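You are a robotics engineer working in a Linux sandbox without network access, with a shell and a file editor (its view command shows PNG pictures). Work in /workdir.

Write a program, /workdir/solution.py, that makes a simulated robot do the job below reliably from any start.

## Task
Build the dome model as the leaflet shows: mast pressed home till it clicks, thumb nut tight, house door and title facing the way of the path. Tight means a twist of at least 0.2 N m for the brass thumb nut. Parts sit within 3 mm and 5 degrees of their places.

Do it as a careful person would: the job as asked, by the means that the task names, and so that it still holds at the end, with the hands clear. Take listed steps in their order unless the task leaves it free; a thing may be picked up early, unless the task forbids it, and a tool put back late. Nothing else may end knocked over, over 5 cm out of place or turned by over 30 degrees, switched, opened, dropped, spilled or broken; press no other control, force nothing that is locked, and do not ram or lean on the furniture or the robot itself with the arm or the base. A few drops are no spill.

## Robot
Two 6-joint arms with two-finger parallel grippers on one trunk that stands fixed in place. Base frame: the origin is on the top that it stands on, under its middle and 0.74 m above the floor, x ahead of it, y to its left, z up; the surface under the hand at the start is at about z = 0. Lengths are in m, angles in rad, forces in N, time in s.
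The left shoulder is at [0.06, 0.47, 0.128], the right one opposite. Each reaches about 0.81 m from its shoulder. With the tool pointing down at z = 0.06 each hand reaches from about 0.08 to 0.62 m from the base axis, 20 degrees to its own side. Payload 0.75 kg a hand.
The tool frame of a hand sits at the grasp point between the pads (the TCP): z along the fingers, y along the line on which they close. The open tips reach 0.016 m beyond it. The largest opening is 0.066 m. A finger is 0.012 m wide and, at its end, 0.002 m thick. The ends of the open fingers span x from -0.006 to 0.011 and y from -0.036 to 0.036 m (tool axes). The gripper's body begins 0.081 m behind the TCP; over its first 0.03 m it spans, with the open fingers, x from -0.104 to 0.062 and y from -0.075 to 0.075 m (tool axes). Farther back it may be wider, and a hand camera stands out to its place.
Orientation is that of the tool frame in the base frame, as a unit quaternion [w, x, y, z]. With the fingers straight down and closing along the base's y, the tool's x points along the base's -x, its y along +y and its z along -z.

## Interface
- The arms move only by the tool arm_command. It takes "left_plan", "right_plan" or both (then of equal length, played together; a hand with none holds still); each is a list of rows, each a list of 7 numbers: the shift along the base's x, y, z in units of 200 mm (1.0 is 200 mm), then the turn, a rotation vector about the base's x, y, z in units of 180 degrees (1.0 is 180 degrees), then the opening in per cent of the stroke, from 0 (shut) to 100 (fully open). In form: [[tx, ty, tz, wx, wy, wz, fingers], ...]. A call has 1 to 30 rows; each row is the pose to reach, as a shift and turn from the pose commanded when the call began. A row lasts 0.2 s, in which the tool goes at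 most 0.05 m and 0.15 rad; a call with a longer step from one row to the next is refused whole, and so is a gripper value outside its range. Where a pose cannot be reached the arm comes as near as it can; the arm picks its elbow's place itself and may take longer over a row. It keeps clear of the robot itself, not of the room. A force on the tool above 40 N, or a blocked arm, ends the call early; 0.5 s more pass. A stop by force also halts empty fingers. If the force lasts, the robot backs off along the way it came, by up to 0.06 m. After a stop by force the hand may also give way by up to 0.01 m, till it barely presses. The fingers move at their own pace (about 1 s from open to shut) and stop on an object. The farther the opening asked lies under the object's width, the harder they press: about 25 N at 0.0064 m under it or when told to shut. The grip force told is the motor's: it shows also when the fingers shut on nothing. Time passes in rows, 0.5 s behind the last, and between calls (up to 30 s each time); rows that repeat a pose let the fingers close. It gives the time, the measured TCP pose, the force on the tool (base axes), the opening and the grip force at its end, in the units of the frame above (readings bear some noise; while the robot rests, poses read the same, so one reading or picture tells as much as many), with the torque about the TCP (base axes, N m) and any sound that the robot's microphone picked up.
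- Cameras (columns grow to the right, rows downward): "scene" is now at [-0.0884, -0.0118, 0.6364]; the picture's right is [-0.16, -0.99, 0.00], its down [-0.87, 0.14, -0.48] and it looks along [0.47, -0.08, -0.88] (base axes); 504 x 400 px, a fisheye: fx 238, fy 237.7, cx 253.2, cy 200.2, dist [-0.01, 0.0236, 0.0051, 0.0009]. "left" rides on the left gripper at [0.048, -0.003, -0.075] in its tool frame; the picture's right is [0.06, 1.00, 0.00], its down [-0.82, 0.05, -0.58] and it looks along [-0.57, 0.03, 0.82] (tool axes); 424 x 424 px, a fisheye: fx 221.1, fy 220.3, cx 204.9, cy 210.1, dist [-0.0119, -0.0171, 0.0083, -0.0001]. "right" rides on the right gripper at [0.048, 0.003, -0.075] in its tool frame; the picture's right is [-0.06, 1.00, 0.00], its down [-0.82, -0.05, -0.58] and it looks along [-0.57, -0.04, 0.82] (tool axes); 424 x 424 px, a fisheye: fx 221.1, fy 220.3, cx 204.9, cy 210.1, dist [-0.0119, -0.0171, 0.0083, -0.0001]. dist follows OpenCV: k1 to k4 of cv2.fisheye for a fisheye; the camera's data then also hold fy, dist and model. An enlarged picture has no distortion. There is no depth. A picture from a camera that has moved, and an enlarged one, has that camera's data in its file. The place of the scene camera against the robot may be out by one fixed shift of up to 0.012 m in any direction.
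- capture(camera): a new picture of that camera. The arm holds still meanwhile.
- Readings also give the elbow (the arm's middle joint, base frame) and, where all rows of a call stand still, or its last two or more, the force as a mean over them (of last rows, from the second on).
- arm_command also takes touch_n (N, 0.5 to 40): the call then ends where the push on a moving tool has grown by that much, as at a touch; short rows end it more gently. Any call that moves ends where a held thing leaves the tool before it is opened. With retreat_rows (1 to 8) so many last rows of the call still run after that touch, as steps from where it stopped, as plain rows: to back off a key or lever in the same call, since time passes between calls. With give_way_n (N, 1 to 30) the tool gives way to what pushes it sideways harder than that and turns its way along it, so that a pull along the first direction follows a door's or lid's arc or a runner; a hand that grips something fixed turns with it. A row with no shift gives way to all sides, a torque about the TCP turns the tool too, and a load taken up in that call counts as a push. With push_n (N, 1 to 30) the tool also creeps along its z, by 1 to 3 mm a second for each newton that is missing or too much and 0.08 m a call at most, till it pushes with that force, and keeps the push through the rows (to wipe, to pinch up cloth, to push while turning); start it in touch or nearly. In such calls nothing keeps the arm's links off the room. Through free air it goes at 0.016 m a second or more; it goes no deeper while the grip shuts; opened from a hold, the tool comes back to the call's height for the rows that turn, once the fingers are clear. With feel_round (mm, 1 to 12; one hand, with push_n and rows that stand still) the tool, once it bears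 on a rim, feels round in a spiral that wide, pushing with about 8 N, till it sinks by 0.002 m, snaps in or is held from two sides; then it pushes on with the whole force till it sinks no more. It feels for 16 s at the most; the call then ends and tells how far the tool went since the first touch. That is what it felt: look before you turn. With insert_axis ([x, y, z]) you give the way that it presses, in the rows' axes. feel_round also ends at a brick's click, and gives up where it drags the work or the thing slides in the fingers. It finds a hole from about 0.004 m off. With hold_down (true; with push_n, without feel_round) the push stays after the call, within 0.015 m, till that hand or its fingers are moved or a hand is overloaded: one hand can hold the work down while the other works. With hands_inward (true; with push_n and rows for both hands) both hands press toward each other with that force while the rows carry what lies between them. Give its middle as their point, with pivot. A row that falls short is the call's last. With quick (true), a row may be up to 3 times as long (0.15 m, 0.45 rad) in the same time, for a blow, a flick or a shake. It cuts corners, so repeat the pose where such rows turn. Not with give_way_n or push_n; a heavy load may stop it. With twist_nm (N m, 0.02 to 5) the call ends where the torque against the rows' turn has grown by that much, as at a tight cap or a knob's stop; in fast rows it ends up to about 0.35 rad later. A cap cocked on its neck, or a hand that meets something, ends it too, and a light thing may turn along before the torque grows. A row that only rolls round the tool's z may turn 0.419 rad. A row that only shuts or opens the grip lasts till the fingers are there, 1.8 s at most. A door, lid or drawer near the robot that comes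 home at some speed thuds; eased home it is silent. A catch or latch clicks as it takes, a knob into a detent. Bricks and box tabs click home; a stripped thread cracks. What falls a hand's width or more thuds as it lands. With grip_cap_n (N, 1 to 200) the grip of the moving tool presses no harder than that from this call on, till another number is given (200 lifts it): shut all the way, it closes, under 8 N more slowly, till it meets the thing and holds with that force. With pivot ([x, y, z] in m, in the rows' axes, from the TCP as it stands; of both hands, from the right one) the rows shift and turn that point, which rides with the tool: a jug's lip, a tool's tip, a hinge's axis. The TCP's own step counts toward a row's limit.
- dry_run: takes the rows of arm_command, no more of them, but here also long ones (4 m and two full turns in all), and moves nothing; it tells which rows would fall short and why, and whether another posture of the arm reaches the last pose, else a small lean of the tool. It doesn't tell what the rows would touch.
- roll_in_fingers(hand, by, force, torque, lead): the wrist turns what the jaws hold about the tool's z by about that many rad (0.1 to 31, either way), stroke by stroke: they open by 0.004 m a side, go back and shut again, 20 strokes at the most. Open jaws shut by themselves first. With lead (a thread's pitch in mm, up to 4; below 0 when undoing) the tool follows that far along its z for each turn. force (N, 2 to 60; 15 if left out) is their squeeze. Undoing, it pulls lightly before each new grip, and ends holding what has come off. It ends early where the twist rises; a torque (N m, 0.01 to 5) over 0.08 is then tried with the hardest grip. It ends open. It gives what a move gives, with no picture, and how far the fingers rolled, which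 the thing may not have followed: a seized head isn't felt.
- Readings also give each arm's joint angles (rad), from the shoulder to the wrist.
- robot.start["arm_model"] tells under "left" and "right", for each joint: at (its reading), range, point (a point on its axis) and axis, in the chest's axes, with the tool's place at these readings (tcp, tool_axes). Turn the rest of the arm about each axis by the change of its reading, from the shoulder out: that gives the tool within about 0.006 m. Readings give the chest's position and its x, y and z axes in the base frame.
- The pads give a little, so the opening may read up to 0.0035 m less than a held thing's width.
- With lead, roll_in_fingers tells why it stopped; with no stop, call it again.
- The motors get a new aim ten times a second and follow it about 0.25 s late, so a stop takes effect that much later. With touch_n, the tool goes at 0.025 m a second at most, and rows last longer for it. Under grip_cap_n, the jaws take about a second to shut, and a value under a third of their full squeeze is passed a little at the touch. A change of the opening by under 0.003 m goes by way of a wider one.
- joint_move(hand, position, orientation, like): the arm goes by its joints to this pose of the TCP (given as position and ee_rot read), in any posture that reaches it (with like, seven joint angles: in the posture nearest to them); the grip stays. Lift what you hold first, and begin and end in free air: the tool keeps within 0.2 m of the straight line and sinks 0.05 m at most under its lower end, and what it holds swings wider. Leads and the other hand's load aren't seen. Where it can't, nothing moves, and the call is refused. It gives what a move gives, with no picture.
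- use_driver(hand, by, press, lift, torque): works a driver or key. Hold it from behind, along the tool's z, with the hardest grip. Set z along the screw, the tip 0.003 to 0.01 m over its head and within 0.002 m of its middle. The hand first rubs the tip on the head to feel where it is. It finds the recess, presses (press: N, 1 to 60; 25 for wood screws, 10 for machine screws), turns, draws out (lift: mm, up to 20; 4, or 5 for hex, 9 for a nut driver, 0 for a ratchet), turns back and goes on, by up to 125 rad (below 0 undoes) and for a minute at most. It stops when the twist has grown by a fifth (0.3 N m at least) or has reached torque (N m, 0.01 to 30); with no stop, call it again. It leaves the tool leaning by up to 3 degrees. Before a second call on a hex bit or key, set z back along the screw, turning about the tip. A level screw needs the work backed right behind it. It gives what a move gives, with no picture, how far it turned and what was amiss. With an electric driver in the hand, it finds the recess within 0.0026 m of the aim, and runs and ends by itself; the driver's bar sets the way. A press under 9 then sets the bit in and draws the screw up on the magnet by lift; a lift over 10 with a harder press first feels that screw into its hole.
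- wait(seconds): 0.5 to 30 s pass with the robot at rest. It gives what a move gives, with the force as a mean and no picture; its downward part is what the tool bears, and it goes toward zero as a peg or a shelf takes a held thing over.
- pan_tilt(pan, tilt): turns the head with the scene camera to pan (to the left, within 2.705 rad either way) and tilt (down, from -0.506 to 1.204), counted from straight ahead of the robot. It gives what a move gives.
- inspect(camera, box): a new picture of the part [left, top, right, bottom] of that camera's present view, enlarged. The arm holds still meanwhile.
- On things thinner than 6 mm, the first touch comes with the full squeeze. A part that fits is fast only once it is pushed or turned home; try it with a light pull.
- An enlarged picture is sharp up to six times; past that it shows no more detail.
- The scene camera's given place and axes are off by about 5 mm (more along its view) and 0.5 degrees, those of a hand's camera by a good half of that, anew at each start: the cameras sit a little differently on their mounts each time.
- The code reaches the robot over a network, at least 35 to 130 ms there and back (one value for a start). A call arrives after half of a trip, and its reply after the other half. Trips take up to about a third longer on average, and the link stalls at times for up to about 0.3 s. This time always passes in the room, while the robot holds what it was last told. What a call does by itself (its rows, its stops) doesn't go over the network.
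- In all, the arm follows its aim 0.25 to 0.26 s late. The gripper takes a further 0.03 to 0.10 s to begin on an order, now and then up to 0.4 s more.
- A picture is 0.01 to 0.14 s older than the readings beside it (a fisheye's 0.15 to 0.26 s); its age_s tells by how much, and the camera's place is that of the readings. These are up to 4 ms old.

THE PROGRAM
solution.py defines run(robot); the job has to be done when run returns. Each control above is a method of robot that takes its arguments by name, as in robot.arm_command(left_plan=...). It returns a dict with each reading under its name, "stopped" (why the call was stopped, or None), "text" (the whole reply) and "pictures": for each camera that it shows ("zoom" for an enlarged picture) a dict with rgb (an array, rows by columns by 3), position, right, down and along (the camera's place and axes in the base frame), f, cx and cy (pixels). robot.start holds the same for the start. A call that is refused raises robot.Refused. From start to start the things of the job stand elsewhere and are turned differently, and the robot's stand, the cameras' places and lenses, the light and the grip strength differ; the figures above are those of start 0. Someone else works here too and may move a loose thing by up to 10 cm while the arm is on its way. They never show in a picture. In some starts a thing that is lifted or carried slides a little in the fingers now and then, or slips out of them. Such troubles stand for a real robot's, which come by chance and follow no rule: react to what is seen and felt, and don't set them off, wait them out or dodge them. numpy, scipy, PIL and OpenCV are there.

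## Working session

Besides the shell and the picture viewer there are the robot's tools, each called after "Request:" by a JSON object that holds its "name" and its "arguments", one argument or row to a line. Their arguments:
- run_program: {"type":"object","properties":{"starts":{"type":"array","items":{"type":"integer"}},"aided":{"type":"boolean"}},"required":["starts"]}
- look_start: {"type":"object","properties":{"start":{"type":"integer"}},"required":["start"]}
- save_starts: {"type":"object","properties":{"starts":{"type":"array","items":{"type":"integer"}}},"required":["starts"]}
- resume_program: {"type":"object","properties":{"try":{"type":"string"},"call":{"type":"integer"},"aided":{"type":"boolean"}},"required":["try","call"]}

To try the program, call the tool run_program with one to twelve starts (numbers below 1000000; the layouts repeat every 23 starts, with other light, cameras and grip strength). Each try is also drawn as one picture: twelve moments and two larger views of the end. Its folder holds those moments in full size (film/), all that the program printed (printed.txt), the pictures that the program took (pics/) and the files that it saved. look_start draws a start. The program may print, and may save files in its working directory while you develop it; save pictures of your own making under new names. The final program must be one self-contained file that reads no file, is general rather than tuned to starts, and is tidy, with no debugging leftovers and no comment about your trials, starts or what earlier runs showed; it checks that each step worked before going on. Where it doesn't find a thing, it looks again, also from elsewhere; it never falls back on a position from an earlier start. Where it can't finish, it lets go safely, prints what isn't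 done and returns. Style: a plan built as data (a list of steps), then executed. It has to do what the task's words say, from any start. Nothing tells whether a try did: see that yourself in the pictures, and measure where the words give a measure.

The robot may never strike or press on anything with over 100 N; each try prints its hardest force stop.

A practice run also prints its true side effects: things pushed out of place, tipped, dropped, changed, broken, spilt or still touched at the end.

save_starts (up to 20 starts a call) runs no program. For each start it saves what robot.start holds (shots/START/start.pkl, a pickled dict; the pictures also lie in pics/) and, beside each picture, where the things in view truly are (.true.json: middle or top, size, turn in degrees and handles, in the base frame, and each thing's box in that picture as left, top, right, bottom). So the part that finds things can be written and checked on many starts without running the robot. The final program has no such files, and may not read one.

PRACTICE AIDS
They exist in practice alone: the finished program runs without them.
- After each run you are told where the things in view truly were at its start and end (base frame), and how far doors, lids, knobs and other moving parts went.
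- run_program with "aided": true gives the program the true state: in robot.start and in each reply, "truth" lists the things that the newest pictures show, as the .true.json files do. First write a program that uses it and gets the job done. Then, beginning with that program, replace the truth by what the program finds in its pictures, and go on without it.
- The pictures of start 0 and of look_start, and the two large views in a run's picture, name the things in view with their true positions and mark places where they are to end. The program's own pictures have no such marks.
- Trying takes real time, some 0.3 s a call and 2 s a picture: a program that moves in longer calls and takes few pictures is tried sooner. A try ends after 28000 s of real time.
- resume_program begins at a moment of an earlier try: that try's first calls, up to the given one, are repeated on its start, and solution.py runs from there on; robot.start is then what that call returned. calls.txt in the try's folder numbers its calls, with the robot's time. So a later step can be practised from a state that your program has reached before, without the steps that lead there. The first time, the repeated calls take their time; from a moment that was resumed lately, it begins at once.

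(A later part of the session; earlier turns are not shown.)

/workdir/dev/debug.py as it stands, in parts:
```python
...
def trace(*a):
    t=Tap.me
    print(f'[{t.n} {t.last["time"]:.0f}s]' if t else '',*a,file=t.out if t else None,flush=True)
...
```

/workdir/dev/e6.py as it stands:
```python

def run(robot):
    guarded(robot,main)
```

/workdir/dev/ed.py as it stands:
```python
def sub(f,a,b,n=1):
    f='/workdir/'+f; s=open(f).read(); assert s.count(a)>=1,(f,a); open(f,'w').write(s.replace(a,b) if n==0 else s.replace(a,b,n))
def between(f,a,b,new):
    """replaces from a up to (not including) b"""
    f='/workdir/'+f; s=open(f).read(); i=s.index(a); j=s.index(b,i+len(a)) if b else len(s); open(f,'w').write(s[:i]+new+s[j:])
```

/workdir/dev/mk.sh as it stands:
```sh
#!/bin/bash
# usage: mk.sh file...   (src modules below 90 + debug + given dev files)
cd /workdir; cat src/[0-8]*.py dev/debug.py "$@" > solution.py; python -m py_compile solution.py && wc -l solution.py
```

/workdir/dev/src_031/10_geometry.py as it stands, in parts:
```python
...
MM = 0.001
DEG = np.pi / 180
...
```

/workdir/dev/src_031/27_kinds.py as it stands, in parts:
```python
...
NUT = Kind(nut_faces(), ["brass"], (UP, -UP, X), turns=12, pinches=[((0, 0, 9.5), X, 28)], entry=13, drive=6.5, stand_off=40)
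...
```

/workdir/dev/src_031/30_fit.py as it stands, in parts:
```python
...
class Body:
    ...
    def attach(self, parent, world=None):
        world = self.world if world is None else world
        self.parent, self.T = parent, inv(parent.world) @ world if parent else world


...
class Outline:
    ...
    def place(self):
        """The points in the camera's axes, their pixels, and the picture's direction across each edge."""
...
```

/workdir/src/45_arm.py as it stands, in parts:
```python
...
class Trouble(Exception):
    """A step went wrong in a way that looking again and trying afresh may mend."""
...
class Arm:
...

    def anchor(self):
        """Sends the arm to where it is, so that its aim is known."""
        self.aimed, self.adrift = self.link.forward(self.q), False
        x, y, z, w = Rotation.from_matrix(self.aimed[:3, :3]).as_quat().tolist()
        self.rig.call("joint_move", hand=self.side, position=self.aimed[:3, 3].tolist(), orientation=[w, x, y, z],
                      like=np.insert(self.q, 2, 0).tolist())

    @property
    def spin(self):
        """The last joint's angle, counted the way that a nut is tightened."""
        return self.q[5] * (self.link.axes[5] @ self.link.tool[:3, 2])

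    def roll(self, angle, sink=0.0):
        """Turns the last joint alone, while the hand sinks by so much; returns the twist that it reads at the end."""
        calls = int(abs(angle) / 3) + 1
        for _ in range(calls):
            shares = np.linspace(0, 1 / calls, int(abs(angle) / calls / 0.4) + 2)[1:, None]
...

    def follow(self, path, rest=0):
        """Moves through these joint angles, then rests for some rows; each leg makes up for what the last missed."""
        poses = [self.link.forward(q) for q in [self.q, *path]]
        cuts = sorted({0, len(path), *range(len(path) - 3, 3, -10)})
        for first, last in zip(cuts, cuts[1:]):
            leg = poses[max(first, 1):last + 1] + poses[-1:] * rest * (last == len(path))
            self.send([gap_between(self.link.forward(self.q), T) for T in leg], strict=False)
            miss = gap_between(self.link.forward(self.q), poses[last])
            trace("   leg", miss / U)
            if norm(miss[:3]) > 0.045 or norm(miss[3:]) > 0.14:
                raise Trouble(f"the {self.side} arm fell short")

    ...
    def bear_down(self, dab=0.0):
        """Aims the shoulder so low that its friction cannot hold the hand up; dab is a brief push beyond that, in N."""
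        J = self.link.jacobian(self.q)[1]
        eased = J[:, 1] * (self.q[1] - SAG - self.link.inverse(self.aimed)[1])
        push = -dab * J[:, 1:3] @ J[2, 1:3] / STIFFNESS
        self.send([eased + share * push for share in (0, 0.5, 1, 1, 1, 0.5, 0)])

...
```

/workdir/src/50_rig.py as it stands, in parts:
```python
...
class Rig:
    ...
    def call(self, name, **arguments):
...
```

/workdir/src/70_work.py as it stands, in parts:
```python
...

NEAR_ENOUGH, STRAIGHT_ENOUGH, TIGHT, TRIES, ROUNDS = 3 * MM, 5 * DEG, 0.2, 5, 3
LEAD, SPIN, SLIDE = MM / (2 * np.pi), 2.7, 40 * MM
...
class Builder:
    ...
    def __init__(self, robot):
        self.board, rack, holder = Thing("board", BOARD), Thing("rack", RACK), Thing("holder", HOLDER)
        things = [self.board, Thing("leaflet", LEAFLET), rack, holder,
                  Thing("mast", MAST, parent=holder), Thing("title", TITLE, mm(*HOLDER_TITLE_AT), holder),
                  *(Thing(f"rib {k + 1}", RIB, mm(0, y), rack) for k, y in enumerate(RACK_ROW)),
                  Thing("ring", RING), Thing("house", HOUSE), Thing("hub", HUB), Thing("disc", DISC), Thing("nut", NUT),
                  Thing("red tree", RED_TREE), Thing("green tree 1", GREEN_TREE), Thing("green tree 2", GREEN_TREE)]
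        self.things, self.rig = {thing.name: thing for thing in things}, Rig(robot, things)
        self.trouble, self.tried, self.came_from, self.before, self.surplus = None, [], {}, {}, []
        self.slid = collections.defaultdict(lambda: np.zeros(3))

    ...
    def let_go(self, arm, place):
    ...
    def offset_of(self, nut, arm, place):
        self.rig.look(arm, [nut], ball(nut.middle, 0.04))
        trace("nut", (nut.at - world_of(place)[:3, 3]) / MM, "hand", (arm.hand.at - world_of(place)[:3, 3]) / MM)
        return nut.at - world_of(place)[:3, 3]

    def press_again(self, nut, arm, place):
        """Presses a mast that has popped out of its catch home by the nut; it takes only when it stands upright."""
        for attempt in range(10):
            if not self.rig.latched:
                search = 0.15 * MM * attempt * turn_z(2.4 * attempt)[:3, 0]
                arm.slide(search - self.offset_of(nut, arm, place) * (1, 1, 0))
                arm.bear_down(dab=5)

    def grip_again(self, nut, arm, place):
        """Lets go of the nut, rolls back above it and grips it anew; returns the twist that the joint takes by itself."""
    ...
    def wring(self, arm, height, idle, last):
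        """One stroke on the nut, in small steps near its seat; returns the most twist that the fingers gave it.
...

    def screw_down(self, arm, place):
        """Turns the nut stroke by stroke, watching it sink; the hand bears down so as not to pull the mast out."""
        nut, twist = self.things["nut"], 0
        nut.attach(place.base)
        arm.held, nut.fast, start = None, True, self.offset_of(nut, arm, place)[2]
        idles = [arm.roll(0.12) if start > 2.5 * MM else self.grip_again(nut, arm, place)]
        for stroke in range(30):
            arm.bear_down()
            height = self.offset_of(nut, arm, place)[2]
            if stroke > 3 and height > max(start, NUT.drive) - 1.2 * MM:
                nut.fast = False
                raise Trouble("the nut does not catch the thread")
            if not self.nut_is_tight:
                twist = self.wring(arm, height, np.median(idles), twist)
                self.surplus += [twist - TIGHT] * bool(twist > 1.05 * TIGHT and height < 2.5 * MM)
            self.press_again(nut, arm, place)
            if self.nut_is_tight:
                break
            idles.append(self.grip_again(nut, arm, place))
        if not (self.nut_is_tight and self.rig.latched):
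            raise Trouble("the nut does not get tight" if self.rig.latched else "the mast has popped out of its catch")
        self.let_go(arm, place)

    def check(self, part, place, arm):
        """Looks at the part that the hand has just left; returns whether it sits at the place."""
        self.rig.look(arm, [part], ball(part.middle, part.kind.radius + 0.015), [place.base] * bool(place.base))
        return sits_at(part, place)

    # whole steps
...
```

```bash
cd /workdir/dev; python - <<'E'
from ed import *
sub('src/45_arm.py','''    def follow(self, path, rest=0):''','''    def is_resisted(self, twist):
        """Rolls slowly a short way; tells whether the robot's stop on this torque, which leaves out friction, ended it."""
        rows = np.linspace(0, np.r_[0, 0, 0, 0.6 * self.aimed[:3, 2]], 13)[1:]
        stopped = self.rig.call("arm_command", **self.rows(rows), twist_nm=twist)["stopped"]
        self.anchor()
        trace("proof", stopped)
        return "torque grew" in str(stopped)

    def follow(self, path, rest=0):''')
between('src/70_work.py','''    @property
    def nut_is_tight''','''    def check(self, part''','''    def screw_down(self, arm, place):
        """Turns the nut stroke by stroke, watching it sink; the hand bears down so as not to pull the mast out.

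        Once the nut is seated and stiff, every other stroke tries whether it stands more than a tight twist.
        """
        nut, twist = self.things["nut"], 0
        nut.attach(place.base)
        arm.held, nut.fast, start = None, True, self.offset_of(nut, arm, place)[2]
        idles = [arm.roll(0.12) if start > 2.5 * MM else self.grip_again(nut, arm, place)]
        for stroke in range(30):
            arm.bear_down()
            height = self.offset_of(nut, arm, place)[2]
            if stroke > 3 and height > max(start, NUT.drive) - 1.2 * MM:
                nut.fast = False
                raise Trouble("the nut does not catch the thread")
            if stroke % 2 and twist > 0.7 * TIGHT and height < 2.5 * MM:
                self.proofs += arm.is_resisted(1.1 * TIGHT)
            elif self.proofs < PROOFS:
                twist = self.wring(arm, height, np.median(idles), twist)
            self.press_again(nut, arm, place)
            if self.proofs >= PROOFS:
                break
            idles.append(self.grip_again(nut, arm, place))
        if self.proofs < PROOFS or not self.rig.latched:
            raise Trouble("the nut does not get tight" if self.rig.latched else "the mast has popped out of its catch")
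        self.let_go(arm, place)

''')
sub('src/70_work.py','self.trouble, self.tried, self.came_from, self.before, self.surplus = None, [], {}, {}, []','self.trouble, self.tried, self.came_from, self.before, self.proofs = None, [], {}, {}, 0')
sub('src/70_work.py','NEAR_ENOUGH, STRAIGHT_ENOUGH, TIGHT, TRIES, ROUNDS = 3 * MM, 5 * DEG, 0.2, 5, 3','NEAR_ENOUGH, STRAIGHT_ENOUGH, TIGHT = 3 * MM, 5 * DEG, 0.2\nTRIES, ROUNDS, PROOFS = 5, 3, 2')
E
grep -n "surplus\|nut_is_tight" ../src/*.py; cat ../src/10_geometry.py | head -40; cat ../src/60_plan.py
```

```text
import collections
import contextlib
import functools
import itertools
import operator
import re

import cv2
import numpy as np
from scipy.linalg import block_diag
from scipy.spatial import cKDTree
from scipy.spatial.transform import Rotation

MM = 0.001
DEG = np.pi / 180
X, Y, UP = np.eye(3)
FIRST = operator.itemgetter(0)


# ---------------------------------------------------------------- geometry

def rot(vector):
    return cv2.Rodrigues(np.asarray(vector, float))[0]


def rotvec(R):
    return Rotation.from_matrix(R[:3, :3]).as_rotvec()


def squared_up(axes):
    """The rotation whose columns are nearest to these three axes."""
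    u, _, v = np.linalg.svd(np.array(axes, float).T)
    return u @ v


def cross(a, b):
    return np.array([a[1] * b[2] - a[2] * b[1], a[2] * b[0] - a[0] * b[2], a[0] * b[1] - a[1] * b[0]])


def pose(R=None, t=(0, 0, 0)):


# ---------------------------------------------------------------- choosing grasps and ways

Grasp = collections.namedtuple("Grasp", "T width stand_off cost")
Place = collections.namedtuple("Place", "base T")

TIP_CLOUD = FINGERS[1].cloud(4 * MM)[FINGERS[1].cloud(4 * MM)[:, 2] > -35 * MM]
KNUCKLE_CLOUD = FINGERS[1].cloud(9 * MM)[FINGERS[1].cloud(9 * MM)[:, 2] <= -35 * MM]
JOINT_RANGE = np.array([(-2.6, 2.6), (-1.7, 1.12), (0.6, 2.95), (-2.2, 2.2), (0.3, 2.07), (-2.9, 2.9)])
JOINT_EASE = np.array([(-2.0, 2.0), (-1.5, 0.95), (0.85, 2.7), (-1.2, 1.2), (0.6, 1.95), (-2.6, 2.6)])
PALM_CORNERS = PALM.points[PALM.points[:, 2] > -0.15]
TOUCHING, SPARE, ROOMY = 1.5 * MM, 8 * MM, 25 * MM


def spare_for(width):
    """The opening with which the fingers come to a thing of this width."""
    return min(STROKE, 1.15 * width + 14 * MM)


def hand_clouds(gap):
    """Points on the fingertips and on the rest of a hand, in the tool's axes."""
    tips, knuckles = (np.vstack([(points + (0, gap / 2, 0)) * (1, side, 1) for side in (1, -1)])
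                      for points in (TIP_CLOUD, KNUCKLE_CLOUD))
    return tips, np.vstack([knuckles, PALM.cloud(14 * MM)])


def limb_cloud(arm, q):
    """Points on the forearm and the upper half of the upper arm."""
    joints = arm.link.frames(q + arm.errors[3:9])[1] + arm.errors[:3]
    ends = ((joints[1] + joints[2]) / 2, joints[2]), (joints[2], joints[4])
    return np.vstack([np.linspace(a, b, 12) + side for a, b in ends for side in ball(0, 0.035)])


def strain(arm, poses):
    """How awkward each of these poses is for the arm; infinite where it is out of reach."""
    q = arm.angles_for(poses)
    wrist = poses[..., :3, :3] @ arm.link.wrist + poses[..., :3, 3] - arm.link.shoulder
    fine = ((q > JOINT_RANGE[:, 0]) & (q < JOINT_RANGE[:, 1])).all(-1) & (np.linalg.norm(wrist[..., :2], axis=-1) > 0.11)
    beyond = (q - np.clip(q, *JOINT_EASE.T)) / np.abs(JOINT_RANGE - JOINT_EASE).min(1)
    out, post = (poses[..., :3, 3] - arm.link.shoulder)[..., :2], -arm.link.shoulder[:2]
    round_post = np.maximum(0, 1 - np.abs(unit(out) @ (post[1], -post[0])) / 0.14) * ((out - post) @ post > 0)
    return np.where(fine, (beyond ** 2).sum(-1) + 0.02 * q[..., 5] ** 2 + 8 * round_post ** 2, np.inf)


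def body_cost(arm, hand, grasp, rise):
    """The cost of a pose near the robot's post or the arm's own foot, where the robot keeps its distance."""
    poses = [shift(z=rise) @ hand, hand @ shift(z=-grasp.stand_off), hand]
    points = np.vstack([apply(T, np.vstack(hand_clouds(STROKE))) for T in poses])
    for centre, wary in ((arm.link.shoulder, 0.16), (np.zeros(3), 0.09)):
        if np.linalg.norm((points - centre)[:, :2], axis=1).min() < wary:
            inward = unit((centre - hand[:3, 3]) * (1, 1, 0))
            barred = arm.barred(poses + [shift(*inward * step * MM) @ hand for step in (6, 12, 18)])
            return np.inf if any(barred[:-2]) else barred[-2] + 0.5 * barred[-1]
    return 0.0


@functools.cache
def grasps_of(kind):
    """The tool's poses on a part, but for those that its likenesses add."""
    grasps, room, tips = [], Room([kind.shape.cloud(2 * MM)], floor=False), np.array([(-2, 0, 16), (8, 0, 16)]) * MM
    for rank, (point, axis, width) in enumerate(kind.pinches):
        straight = unit(cross(axis, cross(axis, UP)))
        for angle in (0, *(side * a for a in (10, 20, 30, 45, 60, 75, 90, 110, 135) for side in (1, -1))):
            z = rot(axis * angle * DEG) @ straight
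            for y in (axis, -axis):
                T = pose(np.c_[cross(y, z), y, z], point) @ shift(*-PAD * (kind is not NUT, 1, 1))
                for rest in kind.rests:
                    down = -(rest @ T)[2, 2]
                    if down > 0.45 and abs((rest @ T)[2, 1]) < 0.2:
                        T = T @ shift(z=min(0, apply(rest @ T, tips)[:, 2].min() - 1.3 * MM) / down)
                if all(room.round_hand(T @ shift(z=-back), spare_for(width)) > 2 * MM for back in (0, 0.015, 0.03)):
                    grasps.append(Grasp(T, width, kind.stand_off, 0.25 * rank + 0.4 * (kind is RIB and T[0, 0] < 0)))
    return grasps


class Room:
    """Things to keep clear of, as points on their surfaces; the bulk of a hand needs spare room beyond its fingertips'."""

    def __init__(self, clouds, floor=True):
        self.tree = cKDTree(np.vstack(clouds), balanced_tree=False, compact_nodes=False)
        self.floor, self.spare = floor, SPARE

    def round(self, points, most=ROOMY):
        """How near these points come to anything, up to most."""
        nearest = min(most, self.tree.query(points, distance_upper_bound=most)[0].min())
        return min(nearest, points[:, 2].min() + TOUCHING) if self.floor else nearest

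    def round_hand(self, T, gap, most=10 * MM):
        tips, bulk = hand_clouds(gap)
        return min(self.round(apply(T, tips), most), self.round(apply(T, bulk), most + self.spare) - self.spare)

    def round_arm(self, arm, q, gap, most=10 * MM):
        limbs = self.round(limb_cloud(arm, q), most + 15 * MM) - 15 * MM
        return min(limbs, self.round_hand(arm.pose_at(q), gap, most))

    def round_load(self, arm, q):
        """The room round the arm at these joint angles and round what it holds."""
        if not arm.held:
            return self.round_arm(arm, q, max(arm.gap, arm.opening), ROOMY)
        load = apply(arm.pose_at(q) @ arm.held.T, arm.held.shape.cloud(5 * MM))
        return min(self.round_arm(arm, q, arm.gap, ROOMY), self.round(load))


def room_of(rig, without, arms=()):
    """The known things, the low clutter in line with the leaflet, the robot's stand and these arms."""
    clouds = [apply(thing.world, thing.shape.cloud()) for thing in rig.known() if thing not in without]
    clouds.append(rig.stand.shape.cloud(8 * MM))
    for leaflet in (thing for thing in rig.known() if thing.kind is LEAFLET):
        clouds.append(apply(leaflet.world, np.mgrid[0.06:0.2:0.01, -0.55:0.55:0.01, 0.04:0.041].reshape(3, -1).T))
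    if not all(thing.known for thing in rig.things if thing.kind in STANDS):
        clouds.append(np.mgrid[0.1:0.7:0.01, -0.6:0.6:0.01, 0.15:0.151].reshape(3, -1).T)
    for arm in arms:
        clouds += [apply(arm.hand.T, np.vstack(hand_clouds(arm.gap))), limb_cloud(arm, arm.q)]
    return Room(clouds)


def way_to(rig, arm, goal):
    """Joint angles through which the arm and its load get to the goal with room to spare."""
    room, end, rng = room_of(rig, [arm.held], [rig.other(arm)]), arm.angles_for(goal), np.random.default_rng(0)
    if np.isnan(end).any():
        raise Trouble(f"the {arm.side} arm cannot reach")
    ends = [(arm.pose_at(q)[:3, 3], 0.75 * room.round_load(arm, q) - MM) for q in (arm.q, end)]
    low, high = np.minimum.reduce([arm.q, end, JOINT_EASE[:, 0]]), np.maximum.reduce([arm.q, end, JOINT_EASE[:, 1]])

    def is_clear(q):
        at = arm.pose_at(q)[:3, 3]
        return room.round_load(arm, q) >= min(0.95 * ROOMY, *(least + 0.2 * norm(at - place) for place, least in ends))

    back = np.array([0, -1, 0, 0, 1, 0])
    for attempt in range(400):
        if attempt < 36:
            lifts = 0.1 * np.array(sorted(itertools.product(range(6), repeat=2), key=sum)[attempt])
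            vias = [q + lift * back for q, lift in zip((arm.q, end), lifts) if lift]
        else:
            vias = [q + rng.uniform(0, 0.6) * back + rng.normal(size=6) * attempt / 800 for q in (arm.q, end)]
        corners = [arm.q, *(np.clip(q, low, high) for q in vias), end]
        checks = arm.sweep(corners, 0.015, 0.08)
        if all(is_clear(checks[i]) for i in rng.permutation(len(checks))):
            return arm.sweep(corners)
    raise Trouble(f"no clear way for the {arm.side} arm")


class NoRoute(Trouble):
    """No chain of grasps takes a part to its seat."""


def world_of(place):
    return place.T if place.base is None else place.base.world @ place.T


class Route:
    """The cheapest way of taking a part to its seat; where no one grasp will do, it is set down in between.

    sockets are other places in which the part may stand for a while; shunned lists poses at which an arm has failed.
    """

    def __init__(self, rig, part, seat, sockets=(), shunned=(), spare=SPARE):
        self.rig, self.part, self.shunned, self.room = rig, part, shunned, room_of(rig, [part])
        self.likes, self.room.spare = np.array(part.kind.likes), spare
        self.places, self.sockets = [Place(part.parent, part.T), seat], list(sockets)

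    def rise(self, place):
        """How far the part has to go up from this place to be free of everything."""
        points, heights = apply(world_of(place), self.part.shape.cloud(5 * MM)), np.arange(0.03, 0.16, 0.01)
        return next((z for z in heights if self.room.round(points + z * UP) > 0.7 * ROOMY), heights[-1])

    def table_places(self, rests):
        """Free places on the table between the arms, for these ways of resting."""
        kind, spots = self.part.kind, []
        grid = np.mgrid[0.06:0.52:0.02, -0.3:0.31:0.02, 0.015:0.016].reshape(3, -1).T
        free = self.room.tree.query(grid)[0] - kind.radius
        far = np.max([np.linalg.norm(grid - arm.link.shoulder, axis=1) for arm in self.rig.arms], axis=0)
        for i in np.argsort(far - 3 * np.minimum(free, 0.04)):
            if free[i] > 0.012 and len(spots) < 10 and all(norm(grid[i] - spot) > 0.07 for spot in spots):
                spots.append(grid[i])
        return [Place(None, shift(*spot[:2]) @ turn_z(yaw) @ rest)
                for rest in rests for spot in spots for yaw in kind.yaws(rest, 30)]

    def reach_costs(self, place, holds):
        """For each hold and likeness, the cost of the hand's pose at this place, as far as the arm alone goes."""
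        rise, costs = self.rise(place) if place.base else 0.04, []
        for arm, group in itertools.groupby(holds, key=lambda hold: hold[0]):
            hands = world_of(place) @ self.likes @ np.array([grasp.T for _, grasp in group])[:, None]
            fine = (hands[..., 2, 2] < 0) & ((hands[..., 2, :3] @ PALM_CORNERS.T).min(-1) + hands[..., 2, 3] > 0.012)
            if self.part.kind is NUT and place.base:
                fine &= hands[..., 2, 2] < -0.995
            for T in (T for other, T in self.shunned if other is arm):
                fine &= np.abs((hands - T)[..., :3, :] * (1, 1, 1, 20)).max((-1, -2)) > 0.3
            cost, hands = np.full(fine.shape, np.inf), hands[fine]
            cost[fine] = strain(arm, np.array([hands, hands @ shift(z=-self.part.kind.stand_off), shift(z=rise) @ hands])).max(0)
            cost[fine] += (np.arccos(np.minimum(-hands[:, 2, 2], 1)) / (55 * DEG)) ** 2
            costs.append(cost)
        return np.concatenate(costs), rise

    def room_cost(self, arm, hand, grasp, rise):
        """The cost of what is near as the open hand comes to this pose and goes straight up from it."""
        gap = spare_for(grasp.width)
        least = self.room.round_arm(arm, arm.angles_for(hand), gap)
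        for T in [hand @ shift(z=-grasp.stand_off * k / 3) for k in (1, 2, 3)] + [shift(z=z) @ hand for z in (0.015, rise / 2, rise)]:
            least = min(least, self.room.round_hand(T, gap))
            if least < TOUCHING:
                return np.inf
        return 1.5 * (1 - least / (10 * MM)) ** 2

    def search(self, places, holds, held):
        """The cost of the best route, and its steps as indices of place, hold and likeness.

        The slow checks are made only on the steps of the route that leads so far.
        """
        costs, rises = zip(*(self.reach_costs(place, holds) for place in places))
        costs, checks = np.array(costs), collections.defaultdict(lambda: [body_cost, self.room_cost])
        if held:
            costs[0], costs[0, -1, 0], checks[0, len(holds) - 1, 0] = np.inf, 0, []
        tolls = np.array([0, 0] + [2 + (place.base is None) for place in places[2:]])
        own, best = np.array([grasp.cost for _, grasp in holds]), costs.min(2)
        while True:
            total, steps = cheapest(best, own, tolls)
            steps = [(p, h, int(costs[p, h].argmin())) for p, h in steps]
            due = max((len(checks[step]) for step in steps), default=0)
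            if not due:
                return total, steps
            for p, h, k in (step for step in steps if len(checks[step]) == due):
                arm, grasp = holds[h]
                costs[p, h, k] += checks[p, h, k].pop()(arm, world_of(places[p]) @ self.likes[k] @ grasp.T, grasp, rises[p])
                best[p, h] = costs[p, h].min()

    def best(self):
        """The cost of the best route, and for each of its stops the place, the arm, its grasp and the likeness."""
        holder = self.rig.holder_of(self.part)
        holds = [(arm, grasp) for arm in self.rig.arms for grasp in grasps_of(self.part.kind)]
        if holder:
            holds.append((holder, holder.grasp._replace(T=inv(self.part.T), cost=0)))
        places, rests = self.places, self.part.kind.rests
        total, steps = self.search(places, holds, holder)
        for too_dear, sockets, ways in ((4, self.sockets, rests[:1]), (9, [], rests[1:])):
            if total > too_dear:
                places = places + sockets + self.table_places(ways)
                total, steps = self.search(places, holds, holder)
        trace("plan", self.part.name, round(total, 2), [(p, holds[h][0].side[0], h, round(angle_between((world_of(places[p]) @ self.likes[k] @ holds[h][1].T)[:3, 2], -UP) / DEG)) for p, h, k in steps])
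        return total, [(places[p], *holds[h], self.likes[k]) for p, h, k in steps]

    def next_leg(self):
        """The arm and its grasp, the place that it should bring the part to, and the part's likeness there."""
        stops = self.best()[1]
        if not stops:
            raise NoRoute(f"no grasp takes the {self.part.name} to its place")
        (_, arm, grasp, first), (place, _, _, second) = stops[:2]
        return arm, grasp._replace(T=first @ grasp.T), place, second @ inv(first)


def hold_for_sliding(rig, stand, by):
    """The cost, the arm and the grasp for sliding a stand by so much, with the pull in line with its middle."""
    load = [thing for thing in rig.known() if stand.bears(thing.middle)]
    room, outline = room_of(rig, load), apply(stand.world, stand.shape.cloud(5 * MM))
    if any(room.round(outline + share * by + 3 * MM * UP) < 3 * MM for share in (0.5, 1)):
        return np.inf, None, None
    grasps = [grasp._replace(cost=0) for grasp in grasps_of(stand.kind)
              if abs(cross(apply(stand.world @ grasp.T, PAD) - stand.middle, unit(by))[2]) < 20 * MM]
    holds = [(arm, grasp) for arm in rig.arms if not arm.held for grasp in grasps]
    route = Route(rig, stand, Place(None, shift(*by) @ stand.world))
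    total, steps = route.search(route.places, holds, None) if holds else (np.inf, [])
    return (total, *holds[steps[0][1]]) if steps else (np.inf, None, None)


def cheapest(costs, own, tolls):
    """The cheapest chain of holds from place 0 to place 1: its cost and its pairs of place and hold.

    costs has a row for each place and a column for each hold; own is each hold's cost and tolls each place's.
    """
    reach, trail, totals = np.where(np.arange(len(costs)) == 0, 0, np.inf), [], []
    for _ in range(3):
        taking = reach[:, None] + costs
        leaving = taking.min(0) + own + costs
        reach = leaving.min(1) + tolls
        trail.append((taking.argmin(0), leaving.argmin(1)))
        totals.append(reach[1])
    steps, place = [], 1
    for taken_at, left_by in trail[int(np.argmin(totals))::-1] if min(totals) < np.inf else ():
        hold = int(left_by[place])
        steps[:0] = [(int(taken_at[hold]), hold), (place, hold)]
        place = steps[0][0]
    return min(totals), steps
```

```bash
cd /workdir/dev; python - <<'E'
from ed import *
sub('src/70_work.py','arm.is_resisted(1.1 * TIGHT)','arm.is_resisted(1.05 * TIGHT)')
E
rm -rf src_036; cp -r ../src src_036; ./mk.sh dev/e6.py
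```

```text
2358 solution.py
```

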